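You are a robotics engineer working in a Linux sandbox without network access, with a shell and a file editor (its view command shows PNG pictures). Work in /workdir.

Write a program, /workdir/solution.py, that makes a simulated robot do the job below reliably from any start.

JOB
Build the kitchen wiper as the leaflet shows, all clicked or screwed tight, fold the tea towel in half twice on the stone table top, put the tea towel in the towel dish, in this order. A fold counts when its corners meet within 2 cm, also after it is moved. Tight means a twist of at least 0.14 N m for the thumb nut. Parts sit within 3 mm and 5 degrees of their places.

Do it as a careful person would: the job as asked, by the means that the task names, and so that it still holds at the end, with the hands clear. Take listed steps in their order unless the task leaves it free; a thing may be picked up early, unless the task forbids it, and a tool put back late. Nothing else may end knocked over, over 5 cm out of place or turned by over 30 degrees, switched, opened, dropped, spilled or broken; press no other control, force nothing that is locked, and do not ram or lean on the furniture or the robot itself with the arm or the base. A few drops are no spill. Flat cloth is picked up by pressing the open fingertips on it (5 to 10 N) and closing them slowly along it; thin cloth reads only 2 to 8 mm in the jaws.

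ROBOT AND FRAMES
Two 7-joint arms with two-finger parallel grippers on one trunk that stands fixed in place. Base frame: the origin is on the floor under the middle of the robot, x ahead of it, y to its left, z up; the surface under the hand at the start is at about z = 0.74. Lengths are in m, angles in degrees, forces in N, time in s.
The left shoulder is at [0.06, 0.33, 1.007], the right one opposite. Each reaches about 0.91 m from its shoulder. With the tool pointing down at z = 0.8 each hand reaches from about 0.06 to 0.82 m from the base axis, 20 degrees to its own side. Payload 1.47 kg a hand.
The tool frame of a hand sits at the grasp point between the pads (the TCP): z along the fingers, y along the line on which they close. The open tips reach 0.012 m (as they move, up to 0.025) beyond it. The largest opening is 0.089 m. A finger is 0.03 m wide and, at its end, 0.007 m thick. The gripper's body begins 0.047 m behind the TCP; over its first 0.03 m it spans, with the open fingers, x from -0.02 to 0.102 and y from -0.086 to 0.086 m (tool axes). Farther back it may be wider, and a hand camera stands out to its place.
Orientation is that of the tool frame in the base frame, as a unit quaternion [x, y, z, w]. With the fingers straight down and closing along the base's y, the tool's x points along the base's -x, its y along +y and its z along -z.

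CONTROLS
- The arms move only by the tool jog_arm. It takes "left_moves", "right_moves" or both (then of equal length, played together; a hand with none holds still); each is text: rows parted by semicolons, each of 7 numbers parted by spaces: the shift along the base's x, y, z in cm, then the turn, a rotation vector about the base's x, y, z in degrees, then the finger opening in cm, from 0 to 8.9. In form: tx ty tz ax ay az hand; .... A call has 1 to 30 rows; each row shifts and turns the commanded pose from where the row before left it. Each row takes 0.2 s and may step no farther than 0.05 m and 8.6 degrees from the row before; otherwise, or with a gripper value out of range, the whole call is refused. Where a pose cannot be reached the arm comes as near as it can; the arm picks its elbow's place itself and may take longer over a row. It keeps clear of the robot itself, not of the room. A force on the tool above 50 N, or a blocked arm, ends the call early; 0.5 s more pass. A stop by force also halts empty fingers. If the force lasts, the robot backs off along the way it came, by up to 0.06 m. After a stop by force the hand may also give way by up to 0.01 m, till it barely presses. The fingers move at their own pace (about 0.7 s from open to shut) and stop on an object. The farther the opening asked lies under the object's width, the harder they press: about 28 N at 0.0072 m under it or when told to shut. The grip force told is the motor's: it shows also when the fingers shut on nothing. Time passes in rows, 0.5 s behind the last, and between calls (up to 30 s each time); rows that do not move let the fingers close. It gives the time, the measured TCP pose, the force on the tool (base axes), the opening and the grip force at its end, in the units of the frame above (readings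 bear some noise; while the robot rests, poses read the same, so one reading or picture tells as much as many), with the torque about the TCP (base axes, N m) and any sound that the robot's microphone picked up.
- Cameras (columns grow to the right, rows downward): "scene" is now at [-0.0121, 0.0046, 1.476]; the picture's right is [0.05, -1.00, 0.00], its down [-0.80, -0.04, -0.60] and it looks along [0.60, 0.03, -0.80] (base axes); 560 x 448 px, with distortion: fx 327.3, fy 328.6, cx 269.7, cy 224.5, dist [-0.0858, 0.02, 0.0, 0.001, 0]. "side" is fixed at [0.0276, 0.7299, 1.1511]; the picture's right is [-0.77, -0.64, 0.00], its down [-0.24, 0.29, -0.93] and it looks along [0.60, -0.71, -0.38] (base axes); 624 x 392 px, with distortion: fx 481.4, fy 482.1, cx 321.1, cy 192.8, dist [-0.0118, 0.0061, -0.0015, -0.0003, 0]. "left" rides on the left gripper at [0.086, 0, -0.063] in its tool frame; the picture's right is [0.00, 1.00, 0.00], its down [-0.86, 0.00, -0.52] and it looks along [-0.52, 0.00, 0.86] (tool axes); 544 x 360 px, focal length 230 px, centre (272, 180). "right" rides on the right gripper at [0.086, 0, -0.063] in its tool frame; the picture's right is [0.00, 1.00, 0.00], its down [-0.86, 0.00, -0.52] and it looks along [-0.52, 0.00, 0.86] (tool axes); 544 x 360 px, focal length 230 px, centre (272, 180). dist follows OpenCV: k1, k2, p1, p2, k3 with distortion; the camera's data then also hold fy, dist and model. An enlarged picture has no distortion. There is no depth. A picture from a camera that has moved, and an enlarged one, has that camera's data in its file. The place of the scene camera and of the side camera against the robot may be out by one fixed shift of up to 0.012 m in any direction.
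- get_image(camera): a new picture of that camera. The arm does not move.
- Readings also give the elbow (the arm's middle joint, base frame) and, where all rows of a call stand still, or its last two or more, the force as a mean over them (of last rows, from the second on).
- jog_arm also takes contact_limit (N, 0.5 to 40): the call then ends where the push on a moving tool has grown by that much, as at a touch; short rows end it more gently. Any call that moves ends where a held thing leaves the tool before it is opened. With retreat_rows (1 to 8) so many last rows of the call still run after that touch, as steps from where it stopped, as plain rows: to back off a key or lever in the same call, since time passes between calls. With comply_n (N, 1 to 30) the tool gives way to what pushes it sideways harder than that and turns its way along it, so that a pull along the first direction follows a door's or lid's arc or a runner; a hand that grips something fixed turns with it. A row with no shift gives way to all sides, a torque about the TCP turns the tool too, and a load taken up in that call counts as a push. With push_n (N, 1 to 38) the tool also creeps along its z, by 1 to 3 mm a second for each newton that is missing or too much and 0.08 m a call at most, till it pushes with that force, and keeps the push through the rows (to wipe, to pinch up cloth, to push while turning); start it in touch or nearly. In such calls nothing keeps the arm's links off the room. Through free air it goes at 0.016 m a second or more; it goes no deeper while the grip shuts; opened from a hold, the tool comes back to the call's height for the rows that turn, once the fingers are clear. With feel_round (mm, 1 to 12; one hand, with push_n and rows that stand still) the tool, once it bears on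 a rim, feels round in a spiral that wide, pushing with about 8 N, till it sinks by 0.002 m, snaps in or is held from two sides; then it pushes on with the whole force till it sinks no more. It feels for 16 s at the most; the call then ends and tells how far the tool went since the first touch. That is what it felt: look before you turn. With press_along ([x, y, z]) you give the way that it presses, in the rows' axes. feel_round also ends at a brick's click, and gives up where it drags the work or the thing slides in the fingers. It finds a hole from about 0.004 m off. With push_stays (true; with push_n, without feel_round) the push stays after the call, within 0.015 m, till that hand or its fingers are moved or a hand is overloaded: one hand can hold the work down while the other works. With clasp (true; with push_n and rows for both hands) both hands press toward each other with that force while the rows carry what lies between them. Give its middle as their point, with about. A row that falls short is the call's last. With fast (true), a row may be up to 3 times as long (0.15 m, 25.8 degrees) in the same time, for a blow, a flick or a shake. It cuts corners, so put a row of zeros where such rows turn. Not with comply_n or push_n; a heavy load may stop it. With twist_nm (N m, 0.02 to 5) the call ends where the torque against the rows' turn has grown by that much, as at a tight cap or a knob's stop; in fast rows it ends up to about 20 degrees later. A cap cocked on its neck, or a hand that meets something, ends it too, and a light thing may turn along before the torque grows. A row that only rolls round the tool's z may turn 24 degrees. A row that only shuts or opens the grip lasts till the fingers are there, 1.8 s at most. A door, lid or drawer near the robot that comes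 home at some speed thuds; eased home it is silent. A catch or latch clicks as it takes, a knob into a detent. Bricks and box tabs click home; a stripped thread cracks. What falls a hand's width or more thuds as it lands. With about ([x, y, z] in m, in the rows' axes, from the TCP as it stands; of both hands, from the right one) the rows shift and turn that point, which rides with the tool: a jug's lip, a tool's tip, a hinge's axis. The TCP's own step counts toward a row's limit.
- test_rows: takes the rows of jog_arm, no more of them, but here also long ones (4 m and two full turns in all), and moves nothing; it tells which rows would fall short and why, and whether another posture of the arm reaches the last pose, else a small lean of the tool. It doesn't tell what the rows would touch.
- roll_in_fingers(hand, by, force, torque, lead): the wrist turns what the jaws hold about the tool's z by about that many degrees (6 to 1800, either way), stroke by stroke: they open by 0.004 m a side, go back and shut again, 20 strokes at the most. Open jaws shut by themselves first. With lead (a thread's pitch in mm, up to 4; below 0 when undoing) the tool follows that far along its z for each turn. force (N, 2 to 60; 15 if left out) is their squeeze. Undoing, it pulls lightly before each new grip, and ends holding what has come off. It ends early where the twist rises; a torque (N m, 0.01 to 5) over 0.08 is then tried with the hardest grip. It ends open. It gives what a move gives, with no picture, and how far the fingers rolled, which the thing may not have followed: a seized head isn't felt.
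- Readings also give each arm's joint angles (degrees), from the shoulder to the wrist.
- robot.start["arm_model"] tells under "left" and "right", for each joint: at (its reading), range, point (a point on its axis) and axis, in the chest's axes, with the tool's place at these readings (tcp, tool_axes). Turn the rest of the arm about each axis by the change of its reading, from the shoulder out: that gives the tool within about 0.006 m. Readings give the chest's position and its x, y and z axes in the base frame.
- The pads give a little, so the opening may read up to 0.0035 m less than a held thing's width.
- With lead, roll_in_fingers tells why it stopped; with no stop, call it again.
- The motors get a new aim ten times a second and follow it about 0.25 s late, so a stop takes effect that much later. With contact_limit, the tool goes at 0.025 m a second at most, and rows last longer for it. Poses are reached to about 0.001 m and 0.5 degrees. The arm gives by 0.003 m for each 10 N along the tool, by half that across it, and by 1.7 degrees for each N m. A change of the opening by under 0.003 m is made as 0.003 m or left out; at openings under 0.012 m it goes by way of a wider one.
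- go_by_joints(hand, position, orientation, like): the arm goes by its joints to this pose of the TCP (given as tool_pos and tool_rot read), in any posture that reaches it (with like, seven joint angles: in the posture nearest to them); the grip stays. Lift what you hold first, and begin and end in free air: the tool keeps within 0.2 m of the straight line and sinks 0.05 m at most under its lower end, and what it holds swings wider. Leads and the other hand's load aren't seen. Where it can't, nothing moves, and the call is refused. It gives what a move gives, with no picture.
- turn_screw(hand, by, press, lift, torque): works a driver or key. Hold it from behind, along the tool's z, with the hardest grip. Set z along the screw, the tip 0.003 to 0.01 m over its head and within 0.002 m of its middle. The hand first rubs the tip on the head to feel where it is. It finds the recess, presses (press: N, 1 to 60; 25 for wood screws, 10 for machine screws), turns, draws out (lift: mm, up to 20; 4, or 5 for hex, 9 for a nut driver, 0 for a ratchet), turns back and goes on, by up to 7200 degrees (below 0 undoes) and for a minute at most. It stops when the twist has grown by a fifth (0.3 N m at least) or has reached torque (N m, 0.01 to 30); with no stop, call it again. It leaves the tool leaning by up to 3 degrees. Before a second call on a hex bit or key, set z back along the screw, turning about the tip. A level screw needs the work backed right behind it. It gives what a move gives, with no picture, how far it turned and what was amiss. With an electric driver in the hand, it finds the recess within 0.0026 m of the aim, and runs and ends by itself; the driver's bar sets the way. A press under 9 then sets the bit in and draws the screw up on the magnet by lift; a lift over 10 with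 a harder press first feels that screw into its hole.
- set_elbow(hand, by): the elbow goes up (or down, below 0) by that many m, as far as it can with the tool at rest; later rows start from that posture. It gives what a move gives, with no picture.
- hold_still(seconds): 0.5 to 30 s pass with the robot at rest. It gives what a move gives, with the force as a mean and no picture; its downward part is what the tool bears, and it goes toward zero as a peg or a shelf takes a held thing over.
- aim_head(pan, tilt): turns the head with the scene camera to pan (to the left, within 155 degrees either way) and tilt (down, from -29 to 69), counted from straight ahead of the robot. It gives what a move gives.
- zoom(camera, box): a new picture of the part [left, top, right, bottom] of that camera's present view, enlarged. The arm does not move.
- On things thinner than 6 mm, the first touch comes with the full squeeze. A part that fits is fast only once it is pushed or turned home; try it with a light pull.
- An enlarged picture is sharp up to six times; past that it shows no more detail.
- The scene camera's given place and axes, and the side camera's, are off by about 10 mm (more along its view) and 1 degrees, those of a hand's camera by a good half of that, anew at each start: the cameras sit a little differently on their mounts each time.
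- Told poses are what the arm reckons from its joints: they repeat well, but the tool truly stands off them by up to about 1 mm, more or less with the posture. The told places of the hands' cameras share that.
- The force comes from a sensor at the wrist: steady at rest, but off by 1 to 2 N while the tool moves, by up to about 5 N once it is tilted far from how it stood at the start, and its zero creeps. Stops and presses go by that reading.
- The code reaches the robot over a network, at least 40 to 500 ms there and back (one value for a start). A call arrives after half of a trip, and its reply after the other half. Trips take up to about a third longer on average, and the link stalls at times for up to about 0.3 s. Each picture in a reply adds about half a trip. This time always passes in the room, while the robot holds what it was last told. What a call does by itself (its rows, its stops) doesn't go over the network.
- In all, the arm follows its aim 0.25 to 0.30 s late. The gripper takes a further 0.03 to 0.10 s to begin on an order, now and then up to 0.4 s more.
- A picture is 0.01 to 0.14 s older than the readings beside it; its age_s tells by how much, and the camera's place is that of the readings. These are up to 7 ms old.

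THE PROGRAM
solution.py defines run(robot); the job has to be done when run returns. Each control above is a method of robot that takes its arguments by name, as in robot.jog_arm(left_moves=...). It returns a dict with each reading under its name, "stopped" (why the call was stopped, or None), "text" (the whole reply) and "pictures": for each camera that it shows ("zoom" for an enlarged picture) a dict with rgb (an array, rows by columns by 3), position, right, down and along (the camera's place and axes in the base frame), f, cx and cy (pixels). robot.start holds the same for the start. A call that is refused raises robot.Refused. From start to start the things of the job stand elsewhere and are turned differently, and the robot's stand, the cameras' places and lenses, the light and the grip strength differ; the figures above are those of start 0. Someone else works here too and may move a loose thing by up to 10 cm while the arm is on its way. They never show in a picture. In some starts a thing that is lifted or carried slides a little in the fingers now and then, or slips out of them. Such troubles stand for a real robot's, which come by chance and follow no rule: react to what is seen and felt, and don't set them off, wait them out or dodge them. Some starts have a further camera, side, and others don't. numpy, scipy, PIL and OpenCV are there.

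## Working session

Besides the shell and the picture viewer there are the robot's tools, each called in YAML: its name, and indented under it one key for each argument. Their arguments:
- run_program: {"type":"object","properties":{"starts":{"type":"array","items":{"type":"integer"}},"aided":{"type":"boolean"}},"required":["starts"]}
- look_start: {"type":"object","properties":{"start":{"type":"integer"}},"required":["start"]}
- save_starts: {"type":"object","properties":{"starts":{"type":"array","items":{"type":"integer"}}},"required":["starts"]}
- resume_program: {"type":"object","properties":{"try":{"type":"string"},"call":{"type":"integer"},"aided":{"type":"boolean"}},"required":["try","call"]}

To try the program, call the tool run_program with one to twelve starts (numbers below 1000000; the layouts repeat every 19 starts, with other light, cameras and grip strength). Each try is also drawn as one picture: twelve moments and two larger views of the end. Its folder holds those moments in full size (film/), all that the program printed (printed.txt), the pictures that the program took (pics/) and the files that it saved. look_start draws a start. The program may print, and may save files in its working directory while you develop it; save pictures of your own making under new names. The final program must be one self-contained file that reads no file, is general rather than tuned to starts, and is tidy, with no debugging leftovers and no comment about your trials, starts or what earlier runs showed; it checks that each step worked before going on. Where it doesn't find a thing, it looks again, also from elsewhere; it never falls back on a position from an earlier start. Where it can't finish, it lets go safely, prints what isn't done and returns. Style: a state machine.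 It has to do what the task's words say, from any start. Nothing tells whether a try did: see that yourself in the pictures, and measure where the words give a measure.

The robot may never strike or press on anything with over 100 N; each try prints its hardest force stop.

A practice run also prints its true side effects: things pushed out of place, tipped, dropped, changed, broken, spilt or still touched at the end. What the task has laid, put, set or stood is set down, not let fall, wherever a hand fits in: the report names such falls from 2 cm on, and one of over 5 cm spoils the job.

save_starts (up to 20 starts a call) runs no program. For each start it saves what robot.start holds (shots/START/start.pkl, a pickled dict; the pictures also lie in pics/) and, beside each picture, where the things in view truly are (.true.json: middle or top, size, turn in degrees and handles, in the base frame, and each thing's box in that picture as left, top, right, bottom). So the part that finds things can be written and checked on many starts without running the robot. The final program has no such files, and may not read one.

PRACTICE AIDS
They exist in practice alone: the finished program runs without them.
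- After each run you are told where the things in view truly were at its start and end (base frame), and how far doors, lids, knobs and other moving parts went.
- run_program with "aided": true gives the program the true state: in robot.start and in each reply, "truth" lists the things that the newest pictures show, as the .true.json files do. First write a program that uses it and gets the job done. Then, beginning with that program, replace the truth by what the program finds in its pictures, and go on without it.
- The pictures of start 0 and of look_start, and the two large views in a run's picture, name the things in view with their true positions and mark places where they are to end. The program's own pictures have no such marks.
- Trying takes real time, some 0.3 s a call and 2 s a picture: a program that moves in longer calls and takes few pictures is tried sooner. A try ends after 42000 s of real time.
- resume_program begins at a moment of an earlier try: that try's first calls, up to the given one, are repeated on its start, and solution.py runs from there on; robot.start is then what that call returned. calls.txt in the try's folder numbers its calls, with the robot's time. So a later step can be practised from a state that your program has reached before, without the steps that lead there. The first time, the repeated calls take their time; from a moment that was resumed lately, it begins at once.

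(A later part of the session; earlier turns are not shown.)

```bash
cd /workdir/dev; cat p71_towel.py
```

```text
# ---------------------------------------------------------------- handling cloth

NO_LEAN = np.zeros(3)
ARM_GAP, MAKE_ROOM, CLOTH_HOVER = 0.135, (0, 9, 18, 27), 0.055
PINCH_OPENING, PINCH_FORCE, PITCHES = 0.035, 8, (0, 7, -7, 14, -14)
LANDING, FLAP = 0.007, 0.03
HANG, HANG_TILTS, HAUL_TILT, TUFT_HEIGHT = 0.23, (0, 15, 30), 30, 0.014


def fingertips(opening):
    """The corners of the fingers' ends, in the tool frame."""
    half = opening / 2 / MM + 7
    return block((-15, 15), (-half, half), (tip_length(opening) / MM,))


def tip_of(tool, opening=0.0):
    """The middle of the fingertips, at the height of their lowest edge."""
    tips = tool.world(fingertips(opening))
    return at_height(tips.mean(axis=0), tips[:, 2].min())


def tip_frame(tip, yaw, lean=NO_LEAN, opening=0.0):
    tool = tool_frame(np.zeros(3), yaw, lean)
    return tool.shifted(tip - tip_of(tool, opening))


def reaching(arm, tip, yaw, lean, least=0):
    """The pose with shut fingertips at a point, leant outwards as far as the arm needs it; else None."""
    for extra in range(least, 50, 3):
        pose = tip_frame(tip, yaw, lean + lean_towards(arm.azimuth(tip), extra))
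        if can_take(arm, pose):
            return pose
        if arm.spare_reach(pose) == -1:
            break
    return None


def arms_gap(stage):
    """The distance between the two arms' middle lines when they have these poses."""
    balls = [arm.balls(pose) for arm, pose in stage.items()]
    return spatial.distance.cdist(*balls).min() if len(balls) == 2 else np.inf


@dataclass
class Pinch:
    """Where and how a hand gathers a ridge of cloth; the ridge runs along `yaw`."""

    arm: Arm
    tip: np.ndarray
    yaw: float
    pitch: float
    opening: float

    @property
    def pose(self):
        return tip_frame(self.tip, self.yaw, lean_towards(self.yaw, self.pitch), self.opening)

    @property
    def cost(self):
        return abs(self.pitch) / 10 + abs(self.arm.roll(self.pose) - 180) / 90


def near_first(pinches):
    return sorted(pinches, key=lambda pinch: pinch.tip[0])


@dataclass
class Hold:
    """One hand or two on an edge or a crease of the towel.

    A stage of its way is (x, y, z, line, span, tilt): the middle between the fingertips, the bearing
    from the first hand to the second, their distance, and the fingers' lean to the left of that line.
    """

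    pinches: list
    line: float
    span: float
    drop: float
    slack: float = 0.008

    @property
    def arms(self):
        return [pinch.arm for pinch in self.pinches]

    @property
    def start(self):
        tips = [pinch.tip for pinch in self.pinches]
        return np.array([*np.mean(tips, axis=0) + 0.03 * UP, self.line, min(distance(tips[0], tips[-1]), self.span), 0.0])

    def poses(self, stage):
        """The hands' poses at a stage, or None if they cannot take it. The nearer one leans out of the other arm's way."""
        line, span, tilt = stage[3:]
        splay = np.clip((0.16 - span) / 0.003, 0, 20) * (len(self.pinches) - 1)
        for room in MAKE_ROOM:
            poses = {}
            for pinch, side in zip(self.pinches, (-1, 1)):
                yaw = line + 180 * round((pinch.yaw - self.line) / 180)
                offset, lean = side * span / 2 * heading(line), lean_towards(line + 90, tilt) + lean_towards(line, -side * splay)
                poses[pinch.arm] = reaching(pinch.arm, stage[:3] + offset, yaw, lean, room * (offset[0] < 0))
            if not all(poses.values()):
                break
            if arms_gap(poses) > ARM_GAP:
                return poses
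        return None

    def way(self, *stages):
        """The poses at short steps through the stages."""
        yield self.poses(stages[0])
        for start, end in zip(stages, stages[1:]):
            count = math.ceil(max(np.linalg.norm((end - start)[:3]) / 0.06, *abs(end - start)[[3, 5]] / 15, 1))
            yield from map(self.poses, np.linspace(start, end, count + 1)[1:])


@dataclass
class Lay:
    """A way to lay hanging cloth down: the hands move along `course` and finish at `end`.

    With `outside`, the cloth is first let down beside the table, at that x, so that the table's edge
    strokes it flat. The pinches, which leave a flap beyond the fingers, are then unrolled at the end.
    """

    hold: Hold
    end: np.ndarray
    course: float
    line: float
    tilt: float = 0.0
    outside: float = None

    @property
    def unrolls(self):
        return self.outside is not None

    @property
    def unrolling(self):
        return (FLAP + 0.012) * heading(self.course)

    @property
    def hanging(self):
        """Where the hands are when the cloth hangs free."""
        hold, ahead = self.hold, heading(self.course)
        if self.unrolls:
            run = (self.end[..., :1] - self.outside + hold.span / 2 * abs(ahead[1])) / ahead[0]
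            return self.end - run * ahead + (hold.drop + 0.05) * UP
        return self.end - (hold.drop + 0.045) * ahead + (hold.drop + 0.015) * UP

    def stages(self, span):
        """From hanging free to landed; a last step back lays the flap beyond the fingers out ahead."""
        if self.unrolls:
            beyond = self.end + (FLAP - 0.02) * (heading(self.course) + 1.15 * UP)
            way = [self.hanging - 0.15 * UP, beyond, self.end - 0.003 * UP]
        else:
            way = [(self.hanging + self.end) / 2, self.end]
        stages = [np.array([*middle, self.line, span, 0.0]) for middle in (self.hanging, *way)]
        stages[-1][5] = self.tilt * np.sign(wrap(self.line - self.course))
        return stages

    def may_reach(self):
        """For each of many ends, whether the hands' distances from their shoulders leave a chance."""
        hold, chance = self.hold, True
        landing = (self.end + self.unrolling, 0.715) if self.unrolls else (self.end, 0.85)
        for (arm, side), (middles, farthest) in itertools.product(zip(hold.arms, (-1, 1)), (landing, (self.hanging, 0.88))):
            reach = np.hypot(*(middles + side * hold.span / 2 * heading(self.line) - arm.shoulder)[:, :2].T)
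            chance &= (NEAREST < reach) & (reach < farthest)
        return chance

    def lands_upright(self):
        poses = self.hold.poses(self.stages(self.hold.span)[-1])
        return all(pose.tilt < 0.5 and can_take(arm, pose.shifted(self.unrolling))
                   for arm, pose in poses.items())

    @property
    def lift(self):
        start = self.hold.start
        hanging = self.stages(start[4])[0]
        risen = start + 0.2 * (hanging - start)
        risen[2] = min(hanging[2], start[2] + 0.15)
        return [start, risen, hanging]

    def footprint(self, width):
        """Points on the place where the cloth will lie."""
        along, across = np.meshgrid(np.linspace(-self.hold.drop, 0.03 + 1.6 * FLAP * self.unrolls, 16),
                                    np.linspace(-width / 2, width / 2, 16))
        return Frame.level(self.end, self.course).world(np.c_[along.ravel(), across.ravel(), 0 * along.ravel()])


@dataclass
class Haul:
    """A way to lay hanging layers down so that they do not fan out.

    They are let down beside the table, at `outside` along x, and then drawn up over its edge
    along `course`, with the fingertips at `height`. The hand leans the way that it pulls:
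    by `tilt` while they hang, and more and more on the way.
    """

    hold: Hold
    outside: float
    end: np.ndarray
    course: float
    line: float
    height: float
    tilt: float

    @property
    def stages(self):
        """From hanging free to landed."""
        ahead, side = heading(self.course), np.sign(wrap(self.line - self.course))
        beside = at_height(self.end - (self.end[0] - self.outside) / ahead[0] * ahead, TABLE_Z)
        arrived = at_height(self.end - 0.6 * (TABLE_Z + self.height - self.end[2]) * ahead, TABLE_Z + self.height)
        way = ((beside + HANG * UP, self.tilt), (beside + self.height * UP, self.tilt), (arrived, HAUL_TILT), (self.end, HAUL_TILT))
        return [np.array([*tip, self.line, 0.0, side * tilt]) for tip, tilt in way]

    @property
    def lift(self):
        start, risen = self.hold.start, self.hold.start
        risen[2] = TABLE_Z + HANG
        return [start, risen, self.stages[0]]

    @property
    def way(self):
        return self.hold.way(*self.lift, *self.stages[1:])

    @property
    def cost(self):
        """It is best to turn the hand little, and to keep the wrist far from the ends of its turn."""
        strain = max(abs(arm.roll(pose) - 180) for stage in self.way for arm, pose in stage.items())
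        return strain + abs(self.line - self.hold.line) / 2


class ClothHands:
    """Pinches, slides, hangs and lays down cloth."""

    def __init__(self, hands):
        self.hands, self.bench, self.body = hands, hands.bench, hands.body
        self.cloth = None
        self.obstacles = None
        self.holders = []
        self.false_alarm = False
        self.pitches = PITCHES

    def is_free(self, stage, opening=0.0):
        """Whether the hands keep clear of each other and of the things on the table."""
        return bool(stage) and arms_gap(stage) > ARM_GAP and all(
            hand_gaps(pose, opening, self.obstacles).min() > 0.008 for pose in stage.values())

    def is_passable(self, way):
        before = None
        for stage in way:
            if not self.is_free(stage) or (before and any(
                    abs(arm.roll(stage[arm]) - arm.roll(before[arm])) > 90 for arm in stage)):
                return False
            before = stage
        return True

    def can_come(self, arm, stage):
        """Whether a hand gets from its parking place to its pose, and back, while the other one has its own."""
        parking = PARKING[arm.side]
        route = [parking, *self.hands.waypoints(arm, parking, stage[arm].raised(CLOTH_HOVER), TRAVEL_Z), stage[arm]]
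        return all(arms_gap({**stage, arm: pose}) > ARM_GAP - 0.01
                   for start, end in zip(route, route[1:]) for pose in arm.poses_between(start, end, 0.04))

    def pinches(self, arm, tip, ridge, pitches=(), opening=PINCH_OPENING, z=CLOTH_Z):
        """The ways in which a hand can pinch at a place, with its camera to either side."""
        found = []
        for turn, sign in ((0, 1), (180, -1)):
            ways = (Pinch(arm, at_height(tip, z), ridge + turn, sign * pitch, opening) for pitch in pitches or self.pitches)
            found += itertools.islice((way for way in ways if can_take(arm, way.pose.raised(CLOTH_HOVER))
                                       and self.is_free({arm: way.pose}, opening)), 1)
        return sorted(found, key=lambda pinch: pinch.cost)

    def pairs(self, tips, ridges):
        """The ways in which the two hands can pinch at two places, best first."""
        pairs = [pair for arms in (self.body.arms, self.body.arms[::-1])
                 for pair in itertools.product(*map(self.pinches, arms, tips, ridges)) if self.aside(*near_first(pair))]
        return sorted(pairs, key=lambda pair: sum(pinch.cost - 10 * pinch.tip[1] * pinch.arm.shoulder[1] for pinch in pair))

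    def aside(self, pinch, other):
        """The pose in which a hand that has pinched leaves room for the other one, or None."""
        tilt = np.clip((0.24 - distance(pinch.tip, other.tip)) / 0.003, 0, 30)
        lean = lean_towards(pinch.yaw, pinch.pitch) + lean_towards(bearing(other.tip - pinch.tip), tilt)
        poses = (reaching(pinch.arm, pinch.tip + 0.008 * UP, pinch.yaw, lean, room) for room in MAKE_ROOM)
        stages = ({pinch.arm: pose, other.arm: other.pose} for pose in poses if pose)
        return next((stage[pinch.arm] for stage in stages if arms_gap(stage) > ARM_GAP and self.can_come(other.arm, stage)), None)

    def hover(self, arm, pose, opening, alone):
        """Bring a hand over the towel, and make sure that the towel still lies as it was seen."""
        self.hands.go(arm, pose.raised(CLOTH_HOVER), opening, alone)
        cloth, place = self.cloth, at_height(tip_of(pose, opening), CLOTH_Z)
        plan = Plan(self.hands.eyes[arm].look([place], 0.09), place - 0.08, place + 0.08, cloth.plan.z, 2 * MM,
                    self.bench.blinds)
        steep = plan.seen & (plan.slant < 1.2)
        points, green = plan.points(steep), plan.mask("green")[steep]
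        inside = cloth.plan.sample(ndimage.binary_erosion(cloth.green, iterations=4), points)
        outside = ~cloth.plan.sample(ndimage.binary_dilation(cloth.mask, iterations=6), points)
        mismatch = np.mean((inside & ~green) | (outside & green))
        log("  hover", round(mismatch, 3))
        if mismatch > 0.22 and not self.false_alarm:
            self.false_alarm = True
            raise Lost("the towel seems to have been moved")

    def touch_down(self, arm, pose, force, thickness=0.012):
        if arm.lower(pose.raised(-0.005), force) > thickness + 0.005:
            raise Lost("the fingers met something on their way to the towel")

    def pinch(self, pinch):
        """Pinch up the cloth. Fingers that get a poor grip try again wider and harder, and after a miss more upright."""
        arm = pinch.arm
        self.gather(pinch, PINCH_FORCE)
        if not 0.0019 <= arm.width < 0.007 or arm.reading("finger_force") < 12:
            arm.stay(opening=arm.width + 0.012)
            arm.move(arm.aim.raised(0.015))
            self.gather(replace(pinch, opening=pinch.opening + 0.01), 10)
        self.pitches = PITCHES if arm.holds_something else PITCHES[:3]
        self.check_grip([arm], "did not pinch up the towel")

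    def gather(self, pinch, force):
        """Press both fingertips evenly on the cloth and shut them along it."""
        arm = pinch.arm
        arm.reach(pinch.pose.raised(0.015), opening=pinch.opening)
        arm.stay(2)
        idle_force, idle_torque = arm.force, arm.torque
        self.touch_down(arm, pinch.pose, 3)
        arm.push(force)
        for _ in range(4):
            tip, load = tip_of(arm.aim, pinch.opening), arm.force - idle_force
            torque = arm.torque - idle_torque - np.cross(tip - arm.aim.pos, load)
            uneven = torque @ heading(pinch.yaw) / max(load[2], 1) / (pinch.opening / 2 + 0.0035)
            log("  uneven", round(uneven, 2), (tip - pinch.tip) * 1000)
            if abs(uneven) < 0.45:
                break
            turn = turn_by(0.7 * np.clip(uneven, -1, 1) * heading(pinch.yaw))
            arm.move(Frame(tip + turn @ (arm.aim.pos - tip), turn @ arm.aim.axes), push_n=force)
            arm.stay(2, push_n=force)
        arm.shut_slowly(force)
        arm.back_off(0.006)

    def grip_ridge(self, pinch):
        """Put the open fingers round a standing ridge, just over the cloth, and shut them."""
        arm = pinch.arm
        arm.reach(pinch.pose.raised(0.025), opening=pinch.opening)
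        if arm.lower(pinch.pose, 5) > 0.005:
            raise Lost("the fingers met something on their way to the towel")
        arm.stay(opening=0.0)
        self.check_grip([arm], "missed the ridge of the towel")

    def scoop(self, pinch, outwards):
        """Hold folded cloth down with one finger, and fold its crease up against that finger with the other."""
        arm = pinch.arm
        tool = tool_frame(np.zeros(3), pinch.yaw, lean_towards(pinch.yaw, pinch.pitch) + lean_towards(outwards + 180, 4))
        side = -np.sign(tool.axes[:, 1] @ heading(outwards))
        openings = np.arange(pinch.opening, 0.0115, -0.004)
        poses = [tool.shifted(pinch.tip - tool.world([0, side * opening / 2, tip_length(opening)]))
                 for opening in [*openings, 0.006, 0.006]]
        self.hover(arm, poses[0], pinch.opening, alone=True)
        arm.reach(poses[0].raised(0.02))
        self.touch_down(arm, poses[0], 3)
        poses = [pose.raised(arm.pose.pos[2] - poses[0].pos[2]) for pose in poses[1:]]
        self.body.call("jog_arm", **{f"{arm.side}_moves": arm.rows(poses, [*openings, 0.0])})
        arm.aim, arm.opening = poses[-1], 0.0
        self.check_grip([arm], "did not scoop up the towel")
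        if not 0.0036 < arm.width < 0.0058:
            raise Lost("the fingers did not catch the four layers of the towel evenly")

    def take(self, hold):
        """Make the pinches of a hold, one hand after the other."""
        first, *others = near_first(hold.pinches)
        self.hover(first.arm, first.pose, first.opening, alone=True)
        self.pinch(first)
        for second in others:
            first.arm.move(self.aside(first, second), step=0.01)
            self.hands.go(second.arm, second.pose.raised(CLOTH_HOVER), second.opening, alone=False)
            self.pinch(second)

    def check_grip(self, arms, failure="lost the towel"):
        for arm in arms:
            if not arm.holds_something:
                raise Lost(f"the {arm.side} hand {failure}")
            if arm not in self.holders:
                self.holders.append(arm)

    def follow(self, hold, stages, step):
        way = [stage for stage in hold.way(*stages) if stage]
        stopped = self.body.move_together(way, step)["stopped"]
        self.check_grip(hold.arms)
        if stopped or any(np.linalg.norm(arm.pose.pos - goal.pos) > 0.012 for arm, goal in way[-1].items()):
            for arm in hold.arms:
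                arm.aim = arm.pose
            raise Setback("the towel did not get where it was carried")

    def stretch(self, hold, stage):
        """Draw the hands apart until the cloth between them is taut; returns their distance."""
        taut = stage.copy()
        taut[4] = hold.span + hold.slack
        self.body.play({arm: [arm.aim] * 2 for arm in hold.arms})
        self.body.move_together([hold.poses(taut) or hold.poses(stage)], 0.001, contact_limit=1.5)
        self.check_grip(hold.arms)
        span = distance(*(tip_of(arm.pose) for arm in hold.arms))
        log("  span", round(span, 4), round(hold.span, 4))
        return span

    def hang_and_lay(self, lay):
        hold = lay.hold
        self.follow(hold, lay.lift, 0.025)
        span = self.stretch(hold, lay.lift[-1]) if len(hold.pinches) == 2 else 0.0
        shot(self.body, "hang")
        self.follow(hold, lay.stages(span), 0.012)
        shot(self.body, "laid")

    def hang_and_haul(self, haul):
        hold, (arm,) = haul.hold, haul.hold.arms
        self.follow(hold, haul.lift, 0.02)
        arm.stay(5)
        gaps(self.body, "hang", haul)
        self.follow(hold, haul.stages[:2], 0.025)
        shot(self.body, "beside")
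        self.follow(hold, haul.stages[1:3], 0.012)
        gaps(self.body, "hauled", haul)
        if arm.lower(hold.poses(haul.stages[3])[arm], 4, 0.012) > 0.008:
            raise Lost("the fingers met something where the towel was to lie")
        gaps(self.body, "landed", haul)

    def unpinch(self, arms, opening, shift=0.0):
        """Undo pinches: press on the cloth, and open the fingers while they draw it on by a shift."""
        self.holders = []
        for arm in arms:
            arm.lower(arm.aim.raised(-0.008), 2)
        self.body.play({arm: [arm.aim] * 2 for arm in arms}, push_n=5)
        shares = np.linspace(0, 1, 9)[1:]
        openings = list(np.interp(shares, (0.125, 1), (0.013, opening + 0.006)))
        moves = {f"{arm.side}_moves": arm.rows([arm.aim.shifted(share * shift) for share in shares], openings) for arm in arms}
        self.body.call("jog_arm", push_n=5, **moves)
        for arm in arms:
            arm.aim, arm.opening = arm.pose, openings[-1]
        shot(self.body, "unrolled")
        for arm in arms:
            arm.back_off(0.04)

    def release(self):
        """Open the fingers a little and draw them off the cloth along their length."""
        arms, self.holders = self.holders, []
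        for arm in arms:
            arm.opening = arm.width + 0.012
        self.body.play({arm: [arm.aim] for arm in arms})
        for back, up in ((0.035, 0.0), (0.0, 0.03)):
            stage = {arm: arm.within_reach(arm.aim.shifted(up * UP - back * arm.aim.axes[:, 2])) for arm in arms}
            self.body.move_together([stage], 0.01)

    def put_down(self):
        """Lay whatever the hands still hold of the towel on the table, and let go of it."""
        arms = self.holders
        if not arms:
            return
        tip = np.mean([tip_of(arm.aim) for arm in arms], axis=0)
        if tip[2] > TABLE_Z + 0.03 or tip[0] < self.bench.front:
            over = np.array([self.bench.front + 0.1, np.clip(tip[1], -0.1, 0.1), max(tip[2], TABLE_Z + 0.07)])
            shifts = [at_height(tip, over[2]) - tip, over - tip]
            self.body.move_together([{arm: arm.aim.shifted(shift) for arm in arms} for shift in shifts], 0.02)
            shift = np.array([0.15, 0.0, TABLE_Z + TUFT_HEIGHT - over[2]])
            self.body.move_together([{arm: arm.aim.shifted(shift) for arm in arms}], 0.012, contact_limit=5)
        self.release()

    def presses(self, arm, start, end, turn=0.0):
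        """The poses with which shut fingers can slide cloth from one place to another and turn it, with their costs."""
        found = []
        for roll, tilt in itertools.product((180, 120, 240), (0, 15, 30)):
            yaw, lean = arm.azimuth(start) + roll, lean_towards(arm.azimuth(start), tilt)
            poses = [tip_frame(at_height(start, CLOTH_Z), yaw, lean), tip_frame(at_height(end, CLOTH_Z), yaw + turn, lean)]
            if all(can_take(arm, pose.raised(CLOTH_HOVER)) and self.is_free({arm: pose}) for pose in poses):
                found.append((tilt + abs(roll - 180) / 10, arm, *poses))
        return found if min(start[0], end[0]) > self.bench.front + 0.005 else []

    def begin_strokes(self, strokes, thickness):
        """Set shut fingers on the towel at the start of each stroke; returns each hand's end pose, counted from there."""
        ways = [way for arms in (self.body.arms, self.body.arms[::-1])
                for way in itertools.product(*(self.presses(arm, *stroke) for arm, stroke in zip(arms, strokes)))]
        for way in sorted(ways, key=lambda way: sum(cost + 50 * distance(pose.pos, arm.shoulder) for cost, arm, pose, _ in way)):
            stage = {arm: start for _, arm, start, _ in way}
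            if arms_gap(stage) > ARM_GAP + 0.02 and all(self.can_come(arm, stage) for arm in stage):
                break
        else:
            return {}
        for index, (arm, start) in enumerate(stage.items()):
            self.hover(arm, start, 0.0, alone=index == 0)
        for arm, start in stage.items():
            arm.reach(start.raised(thickness + 0.003))
            self.touch_down(arm, start, 2, thickness)
        return {arm: end.shifted(-start.pos) for _, arm, start, end in way}

    def slide(self, *strokes, thickness=0.012):
        """Slide places on the towel over the table, each from a start to an end; returns whether the hands can."""
        ends = self.begin_strokes(strokes, thickness)
        if ends:
            self.body.play({arm: [arm.aim] * 2 for arm in ends}, push_n=4)
            self.body.move_together([{arm: end.shifted(arm.aim.pos) for arm, end in ends.items()}],
                                    0.004 if len(ends) == 2 else 0.01, push_n=4)
        for arm in ends:
            arm.back_off(0.04)
        return bool(ends)

    def brush(self, start, end):
        """Sweep shut fingers along just over the cloth, and press it flat at the end; returns whether a hand can."""
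        ends = self.begin_strokes([(start, end)], 0.012)
        for arm, pose in ends.items():
            over = arm.pose.raised(0.0025)
            arm.move(over, pose.shifted(over.pos), step=0.005)
            arm.lower(arm.aim.raised(-0.005), 3)
            arm.back_off(0.04)
        return bool(ends)
```

```bash
cd /workdir/dev; cat p70_cloth.py; cat xdev.py xj.py; cat xo_lift.py
```

```text
# ---------------------------------------------------------------- seeing the tea towel

TOWEL_WIDTH, TOWEL_LENGTH = 0.253, 0.358
CLOTH_Z = TABLE_Z + MM


def left_of(direction):
    return np.cross(UP, direction)


def fitted_line(points):
    """A point and the direction of the line along most of the points, and how far they stray from it."""
    x, y, *middle = cv2.fitLine((points[:, :2] / MM).astype(np.float32), cv2.DIST_HUBER, 0.7, 0.01, 0.01)[:, 0]
    point, direction = at_height(np.array(middle) * MM, CLOTH_Z), np.array([x, y, 0.0])
    direction *= np.sign(direction @ (points[-1] - points[0]))
    return point, direction, np.sqrt(np.mean(((points - point) @ left_of(direction)) ** 2))


def crossing(point, direction, other_point, other_direction):
    normal = left_of(other_direction)
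    return point + direction * ((other_point - point) @ normal) / (direction @ normal)


@dataclass(eq=False)
class Corner:
    """A bend in the towel's outline, and the directions in which the outline goes on and back from it.

    `index` is its place on the outline. `merit` tells how much it looks like one of the cloth's own
    corners, and `way` is 1 if the short edge of such a corner follows it on the outline, else -1.
    """

    pos: np.ndarray
    onward: np.ndarray
    backward: np.ndarray
    index: int
    way: int
    merit: float = 0.0

    def inside(self, inset):
        return self.pos + inset * (self.onward + self.backward)


@dataclass(eq=False)
class Edge:
    """A stretch of the outline that is taken for an edge of the cloth or a part of one.

    `grain` is 1 where the stripes run along it, as on a short edge, and -1 where they meet it squarely.
    """

    ends: tuple
    is_short: bool
    seen_length: float
    grain: float

    @property
    def length(self):
        return TOWEL_WIDTH if self.is_short else TOWEL_LENGTH

    @property
    def line(self):
        first, second = self.ends
        return bearing(second.pos - first.pos)

    @property
    def is_whole(self):
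        first, second = self.ends
        return first.merit > 0 and second.merit > 0 and first.way != second.way

    @property
    def depth(self):
        """How far the towel hangs down from this stretch."""
        return math.hypot(TOWEL_WIDTH + TOWEL_LENGTH - self.length, max(0.0, self.length - self.seen_length))

    @property
    def merit(self):
        """It is best to hang the towel from a whole long edge, and easiest from its far side.

        Of the stretches at one real corner the short one is better: it brings out the whole long edge.
        """
        first, second = self.ends
        share, skew = self.seen_length / self.length, wrap(self.line - 90)
        if self.is_whole:
            worth = (0.4 + math.sqrt(first.merit) + math.sqrt(second.merit)) * (1.0 if self.is_short else 1.4)
        else:
            straightness = distance(first.pos, second.pos) / self.seen_length
            worth = (0.4 + math.sqrt(max(first.merit, second.merit))) * (1.2 if self.is_short else 1.0) * straightness ** 2
        likeness = np.interp(self.grain if self.is_short else -self.grain, (0.3, 0.8), (0.45, 1.0))
        return worth * likeness * min(share, 1 / share) * (1 - (skew / 330) ** 2)


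class Cloth:
    """The towel as seen from above: its outline, a point each mm and anticlockwise, and its free corners."""

    def __init__(self, plan, mask):
        self.plan, self.mask = plan, mask
        self.points = plan.points(mask)
        self.middle, self.area = self.points.mean(axis=0), len(self.points) * plan.step ** 2
        contour = cv2.findContours(mask.astype(np.uint8), cv2.RETR_EXTERNAL, cv2.CHAIN_APPROX_NONE)[0][0][:, 0]
        outline = ndimage.gaussian_filter1d(np.array([plan.point(*pixel) for pixel in contour]), 1.2, 0, mode="wrap")
        if np.cross(outline, np.roll(outline, -1, axis=0))[:, 2].sum() < 0:
            outline = outline[::-1]
        marks = np.cumsum(np.linalg.norm(outline - np.roll(outline, 1, axis=0), axis=1))
        self.outline = np.stack([np.interp(np.arange(0, marks[-1], MM), marks, axis, period=marks[-1])
                                 for axis in outline.T], axis=1)
        self.green = plan.mask("green") & mask
        self.stripes = ndimage.binary_erosion(mask, iterations=2) & ~self.green
        self.dog_ears = self.find_dog_ears() if self.lies_open > 0.9 else []
        self.bends = self.find_bends()
        self.corners = [bend for bend in self.bends if bend.merit]
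        if self.lies_open > 0.85:
            for corner in self.corners:
                corner.merit /= 1 + (np.linalg.norm(self.box(0.0) - corner.pos, axis=1).min() / 0.03) ** 2
        self.edges = self.find_edges()

    @property
    def lies_open(self):
        return self.area / (TOWEL_WIDTH * TOWEL_LENGTH)

    @property
    def is_all_seen(self):
        return self.plan.seen[ndimage.binary_dilation(self.mask, iterations=3)].all()

    def along(self, index, first, last):
        """The outline from so many mm after a place on it to so many; below 0 is before it."""
        steps = np.arange(first, last, 1 if last > first else -1)
        return self.outline[(index + steps) % len(self.outline)]

    def length_between(self, first, last):
        count = (last - first) % len(self.outline)
        way = self.outline[np.linspace(first, first + count, count // 20 + 2).astype(int) % len(self.outline)]
        return np.linalg.norm(np.diff(way, axis=0), axis=1).sum()

    def nearest(self, point):
        """The place on the outline that is nearest to a point."""
        return np.argmin(np.linalg.norm(self.outline - point, axis=1))

    def find_bends(self):
        before, after = (np.roll(self.outline, shift, axis=0) - self.outline for shift in (18, -18))
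        angles = np.degrees(np.arctan2(np.cross(after, before)[:, 2], (after * before).sum(axis=1))) % 360
        outer = (angles < 140) & (angles == ndimage.minimum_filter1d(angles, 41, mode="wrap"))
        inner = (angles > 215) & (angles == ndimage.maximum_filter1d(angles, 41, mode="wrap"))
        bends = [max((self.corner_at(index, way) for way in (1, -1)), key=lambda corner: corner.merit)
                 for index in np.flatnonzero(outer | inner)]
        return [bend if bend.merit > 0.3 and angles[bend.index] < 128 and all(distance(bend.pos, tip) > 0.04 for tip, _ in self.dog_ears)
                else replace(bend, pos=self.outline[bend.index], merit=0.0) for bend in bends]

    def corner_at(self, index, way):
        """A real corner is square, sharp and green, and has a stripe a little way from its short edge."""
        short_point, short, short_stray = fitted_line(self.along(index, 6 * way, 42 * way))
        long_point, long, long_stray = fitted_line(self.along(index, -6 * way, -42 * way))
        skew = abs(short @ long)
        pos = crossing(short_point, short, long_point, long) if skew < 0.8 else self.outline[index]
        grid = pos + np.arange(6, 40)[:, None, None] * MM * short + np.arange(4, 52)[:, None] * MM * long
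        green = self.plan.sample(self.green, grid[:, :18]).mean()
        stripe = self.plan.sample(self.stripes, grid[:, 22:]).mean(axis=0).max()
        blunt = max(0.0, distance(pos, self.outline[self.nearest(pos)]) - 0.004)
        flaws = (skew / 0.65) ** 2 + (short_stray ** 2 + long_stray ** 2 + blunt ** 2) / 0.003 ** 2
        return Corner(pos, *(short, long)[::way], index, way, green ** 2 * stripe * math.exp(-flaws))

    def grains(self):
        """For each place on the outline, the cosine of twice its angle to the stripes beside it."""
        shade = ndimage.gaussian_filter(self.stripes.astype(float), 1.5)
        slopes = (np.gradient(shade, axis=0) + 1j * np.gradient(shade, axis=1)) * ndimage.binary_erosion(self.mask, iterations=7)
        across = self.plan.sample(ndimage.gaussian_filter(slopes ** 2, 12), self.outline)
        along = (np.roll(self.outline, -12, axis=0) - np.roll(self.outline, 12, axis=0)) @ (1, 1j, 0)
        return -np.cos(np.angle(across) - 2 * np.angle(along))

    def find_edges(self):
        """The stretches of the outline that are about as long as an edge and pass no real corner."""
        marks = [replace(self.corner_at(index, 1), pos=self.outline[index], merit=0.0) for index in range(0, len(self.outline) - 20, 40)
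                 if all(distance(self.outline[index], bend.pos) > 0.03 for bend in self.bends)]
        ends, grains, edges = sorted(self.bends + marks, key=lambda end: end.index), self.grains(), []
        for start, first in enumerate(ends):
            for second in ends[start + 1:] + ends[:start]:
                is_short = first.way == 1 if first.merit > second.merit else second.way == -1 or not second.merit
                grain = np.roll(grains, -first.index)[:second.index - first.index].mean()
                edge = Edge((first, second), is_short, self.length_between(first.index, second.index) + 0.004, grain)
                if 0.45 < edge.seen_length / edge.length < 1.08 and (edge.is_whole or distance(first.pos, second.pos) > 0.16):
                    edges.append(edge)
                if second.merit or edge.seen_length > 1.08 * TOWEL_LENGTH:
                    break
        return edges

    def rectangle(self):
        """The four corners of the spread towel; one that is turned in has no merit."""
        box, corners = self.box(0.0), []
        for back, pos, on in zip(np.roll(box, 1, axis=0), box, np.roll(box, -1, axis=0)):
            index, way = self.nearest(pos), 1 if distance(on, pos) < distance(back, pos) else -1
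            is_filled = (self.outline[index] - pos) @ unit(self.middle - pos) < 0.006
            guess = Corner(pos, unit(on - pos), unit(back - pos), index, way, 0.1 * is_filled)
            found = [corner for corner in self.corners if corner.way == way and distance(corner.pos, pos) < 0.12]
            corners.append(max([guess, *found], key=lambda corner: corner.merit))
        return corners

    def find_dog_ears(self):
        """Where just the tip of a corner is missing from the spread towel: its place, and the way inwards from there."""
        ears = []
        for index in map(self.nearest, self.box(0.0)):
            (point, onward, stray), (other_point, backward, other_stray) = (
                fitted_line(self.along(index, 20 * way, 70 * way)) for way in (1, -1))
            if abs(onward @ backward) < 0.35 and max(stray, other_stray) < 0.002:
                tip, inwards = crossing(point, onward, other_point, backward), unit(onward + backward)
                if 0.0085 < np.min((self.outline - tip) @ inwards) < 0.025:
                    ears.append((tip, inwards))
        return ears

    def border(self, point, direction):
        """Where the way from a point on the towel leaves it."""
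        way = point + np.arange(0, 0.4, MM / 2)[:, None] * direction
        return way[np.argmin(self.plan.sample(self.mask, way))]

    def box(self, side):
        """The corners of the four straight lines round a folded towel, anticlockwise from the ends of one side."""
        middle, _, angle = cv2.minAreaRect((self.outline[:, :2] / MM).astype(np.float32))
        lines = []
        for turn in (-90, 0, 90, 180):
            outwards = heading(side + wrap(angle - side, 90) + turn)
            out, along = ((self.outline - at_height(middle, 0) * MM) @ axis for axis in (outwards, left_of(outwards)))
            lines.append(fitted_line(self.outline[(out > 0) & (abs(along) < 0.75 * abs(along).max())])[:2])
        return np.array([crossing(*line, *next_line) for line, next_line in zip(lines, lines[1:] + lines[:1])])


# ---- dev wrapper
import pickle, sys, io, base64, types, re, time
np.set_printoptions(precision=4,suppress=True,linewidth=200)
def truth(b,name): return [t for t in b.readings.get('truth',[]) if t['name']==name]
def extra(r):
    t=' | '.join(l for l in r['text'].split('\n') if not any(l.startswith(k) for k in('left_','right_','chest','head pan','time_s','truth')) and 'joints allow' not in l)
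    return t.replace('the force on the tool changed by as much as was asked; the commanded pose now lies on the row\'s line, as far along as the tool got','TOUCH')
COUNT=[0]
LOG=open('log.txt','w')
def log(*a):
    print(*a,file=LOG); LOG.flush()
_call=Body.call
def _logged(self,control,**k):
    r=_call(self,control,**k)
    self.count=COUNT[0]=getattr(self,'count',0)+1
    if control in('zoom','get_image'):
        log(self.count,control,k.get('camera'),k.get('box')); return r
    sides=[s for s in('left','right') if s+'_moves' in k or k.get('hand')==s]
    o={a:b for a,b in k.items() if not a.endswith('_moves') and a not in('hand','like','orientation','position')}
    for s in sides:
        a=getattr(self,s); y,l=yaw_and_lean(a.pose)
        log(self.count,'t%.1f'%r['time_s'],control[:4],s[0],k.get(s+'_moves','').count(';')+1,o or '',a.pose.pos,'y%.1f l%.1f'%(y,np.linalg.norm(l)),'F',a.force.round(1),'Tz',a.reading('torque')[2],'g',a.width,a.reading('finger_force'),'J%.0f/%.0f'%tuple(a.reading('joint angles')[0:3:2]),extra(r))
    return r
Body.call=_logged
_fit=fit_shape
def draw(view,items,name):
    if not DRAW: return
    im=np.clip(view.colour*140,0,255).astype(np.uint8); im=cv2.resize(im,None,fx=1.5,fy=1.5,interpolation=cv2.INTER_CUBIC)
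    for shape,frame,*bl in items:
        for p in view.outline(shape,frame,*bl)[3]:
            cv2.circle(im,tuple(np.round(((p+0.5)*1.5-0.5)*8).astype(int).tolist()),6,(0,255,0),-1,cv2.LINE_AA,3)
    cv2.imwrite(name,im[...,::-1])
def _kinds(): return {'dish':DISH,**{'k%d'%i:k for i,k in enumerate(KINDS)},**{'w%d'%i:k for i,k in enumerate(WORK_KINDS) if i},**{'s%d'%i:k for i,k in enumerate(SEATS)}}
def _module():
    m=types.ModuleType(__name__); m.__dict__.update(globals()); sys.modules[__name__]=m
def save(obj,body,tag=''):
    _module(); ids={id(v):k for k,v in _kinds().items()}; ids[id(body.robot)]='robot'
    class P(pickle.Pickler):
        def persistent_id(s,o): return ids.get(id(o))
    body.readings.pop('pictures',None)
    with open('ck%04d.pkl'%body.count,'wb') as f: P(f).dump(obj)
    log('CHECKPOINT',body.count,tag)
def load(path,robot):
    _module(); table={**_kinds(),'robot':robot}
    class U(pickle.Unpickler):
        def persistent_load(s,k): return table[k]
    return U(io.BytesIO(base64.b64decode(path))).load()
def report(b,bench):
    for p in bench.things:
        t=[t for t in truth(b,p.kind.name) if distance(t['centre'],p.middle)<0.04]
        log('  ',p.kind.name,p.frame.pos,round(p.frame.yaw,1),round(p.merit,2),[(x['centre'],x['yaw'],x['tilt']) for x in t])
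import traceback
SHOT=[0]; T0=[]
def corners(b):
    t=truth(b,'tea towel')
    return (np.array(t[0]['own_corners']),t[0]) if t else (None,None)
def shot(b,tag):
    if not SHOTS: return
    SHOT[0]+=1; cam='side' if 'side' in b.robot.start['pictures'] and SHOTS=='side' else 'scene'
    v=View(b.call('get_image',camera=cam)['pictures'][cam]); c,t=corners(b)
    if c is not None: log('CORNERS',tag,((c-[0,0,0.74])*1000).round().astype(int).tolist(),'tip',(tip_of(b.right.pose)*1000-[0,0,740]).round(),b.right.width)
    p=np.mean([a.pose.pos for a in b.arms if a.holds_something] or [b.right.pose.pos],axis=0)
    if c is not None: p=(p+c.mean(axis=0))/2
    u=v.project(p); w=min(0.25*v.focal/v.camera.local(p)[2],v.size[1]/1.6-1); h=w*.8
    u=np.clip(u,[w,h],v.size-[w,h]); pic=b.call('zoom',camera=cam,box=[round(u[0]-w),round(u[1]-h),round(u[0]+w),round(u[1]+h)])['pictures']['zoom']
    cv2.imwrite('s%02d_%s.png'%(SHOT[0],tag),cv2.resize(np.asarray(pic['rgb'])[...,2::-1],(480,384),interpolation=cv2.INTER_AREA))
def gaps(b,tag,haul):
    if 'truth' not in b.robot.start: return
    b.call('get_image',camera='scene'); c,t=corners(b); tip=tip_of(b.right.pose); d=truth(b,'towel dish')
    if c is None: return
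    D=max(np.linalg.norm(p-q) for p in c for q in c)
    log('LAY',tag,'max %.0f'%(D*1000),'ahead',((c-tip)@heading(haul.course)*1000).round(),'side',((c-tip)@heading(haul.course+90)*1000).round(),'z',((c[:,2]-0.74)*1000).round(),b.right.width,d and d[0].get('top',d[0].get('centre'))[:2])
def seen(b,cl):
    try: _seen(b,cl)
    except Exception: log(traceback.format_exc())
def _seen(b,cl):
    SHOT[0]+=1; pl=cl.plan; im=np.clip(pl.raw*200,0,255).astype(np.uint8); im[~pl.seen]=0
    for q in pl.pixels(cl.outline[::2]).round().astype(int): im[q[1],q[0]]=(255,255,0)
    P=lambda p:tuple(pl.pixels(p).round().astype(int).tolist())
    for k in cl.corners:
        cv2.line(im,P(k.pos),P(k.pos+0.02*k.onward),(255,0,0),1); cv2.line(im,P(k.pos),P(k.pos+0.02*k.backward),(0,0,255),1)
    c,t=corners(b); txt='%.2f '%cl.lies_open
    if t:
        for i,q in enumerate(c): cv2.circle(im,P(q),2,[(255,0,0),(0,255,255),(0,0,255),(255,0,255)][i],-1)
        D=lambda i,j:round(1000*np.linalg.norm(c[i]-c[j])); d=[D(0,1),D(2,3),D(1,2),D(0,3),D(0,2),D(1,3)]
        log('RESULT seen',cl.middle[:2].round(3),'open %.2f/%.2f'%(cl.lies_open,t['lies_open']),'merits',[(round(float(k.merit),2),round(1000*distance(k.pos,cl.outline[cl.nearest(k.pos)]),1)) for k in cl.corners],'edges',len(cl.edges),'true',d,'top',round(t['top_z']*1000-740)); txt+=str(d)
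    else: log('RESULT seen',cl.middle[:2].round(3),'open %.2f/0'%cl.lies_open,'merits',[round(float(k.merit),2) for k in cl.corners])
    np.savez_compressed('s%02d_plan.npz'%SHOT[0],raw=np.clip(pl.raw*160,0,255).astype(np.uint8),colour=np.clip(pl.colour*160,0,255).astype(np.uint8),seen=pl.seen,mask=cl.mask,low=pl.low,z=pl.z,true=c if t else 0)
    for k in cl.bends: cv2.circle(im,P(k.pos),4,(255,128,0),1)
    m=np.array(P(cl.middle)); h=240; im=np.pad(im,((h,h),(h,h),(0,0)))[m[1]+20:m[1]+2*h-20,m[0]:m[0]+2*h]
    im=np.ascontiguousarray(im[::-1,::-1]); cv2.putText(im,txt,(4,434),0,0.5,(255,0,0),1); cv2.imwrite('s%02d_seen.png'%SHOT[0],im[...,::-1])
def _wrap(name):
    f=getattr(Job,name)
    def g(self):
        if name in CKS and hasattr(self.body,'count'):
            keep=self.folder.fingers.cloth; self.folder.fingers.cloth=None; save(self,self.body,name); self.folder.fingers.cloth=keep
        if name=='find_dish': T0.append(self.body.readings['time_s'])
        log('STATE',name,self.builder.step,self.part.kind.name if self.part and name in('shift_part','take_part') else '')
        if name in('spread_towel','smooth_towel') and self.body.readings['time_s']>T0[0]+TMAX: print('TMAX'); return State.GIVE_UP
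        if name==STOP[0]:
            STOP[1]-=1
            if STOP[1]<0: return State.DONE
        try: r=f(self)
        except Setback as e:
            log('SETBACK',e)
            if STOP[2]: shot(self.body,'setback'); print(e); return State.DONE
            raise
        if name in('survey','recover'): report(self.body,self.bench)
        return r
    setattr(Job,name,g)
CKS=('plan','recover','look_at_towel','set_wiper_aside','find_dish')
for _s in State:
    if hasattr(Job,_s.name.lower()) and _s.name!='GIVE_UP': _wrap(_s.name.lower())
def run(robot):
    job=load(CK,robot) if CK else Job(robot)
    if CK:
        job.state=State[job.state.name]
        if not hasattr(job.bench,'left_end') or job.bench.left_end is None: job.bench.left_end=0.62
        if not isinstance(job.bench.dish,Part): job.bench.dish=Part(DISH,Frame.level(at_height(job.bench.dish.mean(axis=0),TABLE_Z)))
        if not hasattr(job,'folder'): job.folder=Folder(job.hands)
        for a,b in ((job,Job.__new__(Job)),(job.folder,Folder(job.hands))):
            for k,v in b.__dict__.items(): a.__dict__.setdefault(k,v)
        job.__dict__.setdefault('towel_looks',0); job.__dict__.setdefault('wiper_is_aside',(FIRST or job.state.name) in ('FIND_DISH','LOOK_AT_TOWEL'))
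        if FIRST: job.state=State[FIRST]
    variant(robot); job.run()
def views(b,tag):
    """pictures of the held towel from the other hand"""
    L=b.left; tip=tip_of(b.right.pose); y=yaw_and_lean(b.right.pose)[0]
    SHOT[0]+=1; pic=b.call('get_image',camera='right')['pictures']['right']
    cv2.imwrite('s%02d_%s.png'%(SHOT[0],tag),cv2.resize(np.asarray(pic['rgb'])[...,2::-1],(544,360),interpolation=cv2.INTER_AREA))
SHOTS=False; DRAW=False; STOP=[None,0,False]; FIRST=None; TMAX=1300
CYC=[0]
def variant(robot): pass
_lat=Job.look_at_towel
def _look(self):
    r=_lat(self)
    if r is State.STOW_TOWEL: log('VARIANT',SCOOP_BITE,4)
    if r is State.DONE and CYC[0]<2 and self.body.readings['time_s']<T0[0]+750:
        CYC[0]+=1; log('FIRSTDONE'); return State.LIFT_TOWEL_OUT
    return r
Job.look_at_towel=_look
```

```bash
cd /workdir/dev; grep -n -E "\b(log|draw|shot|seen|gaps|report|views)\(|COUNT" p[0-9]*.py | cut -c1-200
```

```text
p2_vision.py:251:    log("  follow", round(best_merit - 0.03, 2), slack, round(merit, 2), (found.pos - frame.pos) * 1000, rotation_vector(found.axes @ frame.axes.T).round(1))
p2_vision.py:252:    draw(view, [(shape, best or found, blinds)], f"look{COUNT[0]}.png")
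p4_bench.py:113:        light = np.log(ndimage.uniform_filter1d(light, 25, axis=1) + 0.3)
p4_bench.py:158:    log("dish", [(f.pos, round(f.yaw), round(m, 2)) for f, m in fits])
p6_wiper.py:90:        log("site", round(cost, 2), self.site.pos, round(self.site.yaw), "from", here.pos, round(here.yaw))
p6_wiper.py:239:        log("  off", (arm.pose.pos - seated.pos) * 1000, rotation_vector(arm.pose.axes @ seated.axes.T))
p6_wiper.py:243:            log("  left", (arm.pose.pos - seated.pos) * 1000)
p6_wiper.py:246:                log("  pushed", (arm.pose.pos - seated.pos) * 1000)
p6_wiper.py:274:        log("  top", excess * 1000)
p6_wiper.py:286:        log("  pressed", force, self.snapped, excess * 1000)
p71_towel.py:297:        log("  hover", round(mismatch, 3))
p71_towel.py:329:            log("  uneven", round(uneven, 2), (tip - pinch.tip) * 1000)
p71_towel.py:399:        log("  span", round(span, 4), round(hold.span, 4))
p71_towel.py:406:        shot(self.body, "hang")
p71_towel.py:408:        shot(self.body, "laid")
p71_towel.py:414:        gaps(self.body, "hang", haul)
p71_towel.py:416:        shot(self.body, "beside")
p71_towel.py:418:        gaps(self.body, "hauled", haul)
p71_towel.py:421:        gaps(self.body, "landed", haul)
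p71_towel.py:435:        shot(self.body, "unrolled")
p72_fold.py:77:                    seen(self.body, cloth)
p72_fold.py:115:                log("  lay", lay.end, round(lay.course), round(lay.line - lay.hold.line), "tried", count)
p72_fold.py:166:        log("  tug", start, end)
p72_fold.py:223:                log("  tow", *strokes[index], round(troubles[index], 3), round(rests[index], 3))
p72_fold.py:260:        log("  edges", [(round(float(edge.merit), 2), edge.is_short, round(float(edge.seen_length), 3)) for edge in edges])
p72_fold.py:271:        log("  brushed", tip)
p72_fold.py:281:        log("  slack", [round(1000 * slack, 1) for _, slack, _ in slacks], [round(float(corner.merit), 2) for corner in corners])
p72_fold.py:300:                log("  tautened", line)
p72_fold.py:345:        log("  size", sides * 1000)
p72_fold.py:367:                log("  haul", end, round(course), round(haul.hold.line), round(haul.line), round(haul.cost), "tilt", tilt)
p72_fold.py:410:        shot(self.body, "gripped")
p72_fold.py:426:        gaps(self.body, "scooped", haul)
p8_survey.py:41:        log("survey", eye.error.pos * 1000, rotation_vector(eye.error.axes))
p8_survey.py:45:        log("close", eye.error.pos * 1000, rotation_vector(eye.error.axes))
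p8_survey.py:52:        log("right", eye.error.pos * 1000, rotation_vector(eye.error.axes))
p8_survey.py:101:        log("  refit", kind.name, round(fallen.merit, 2), fallen.middle, fallen.frame.axes[:, 2])
```

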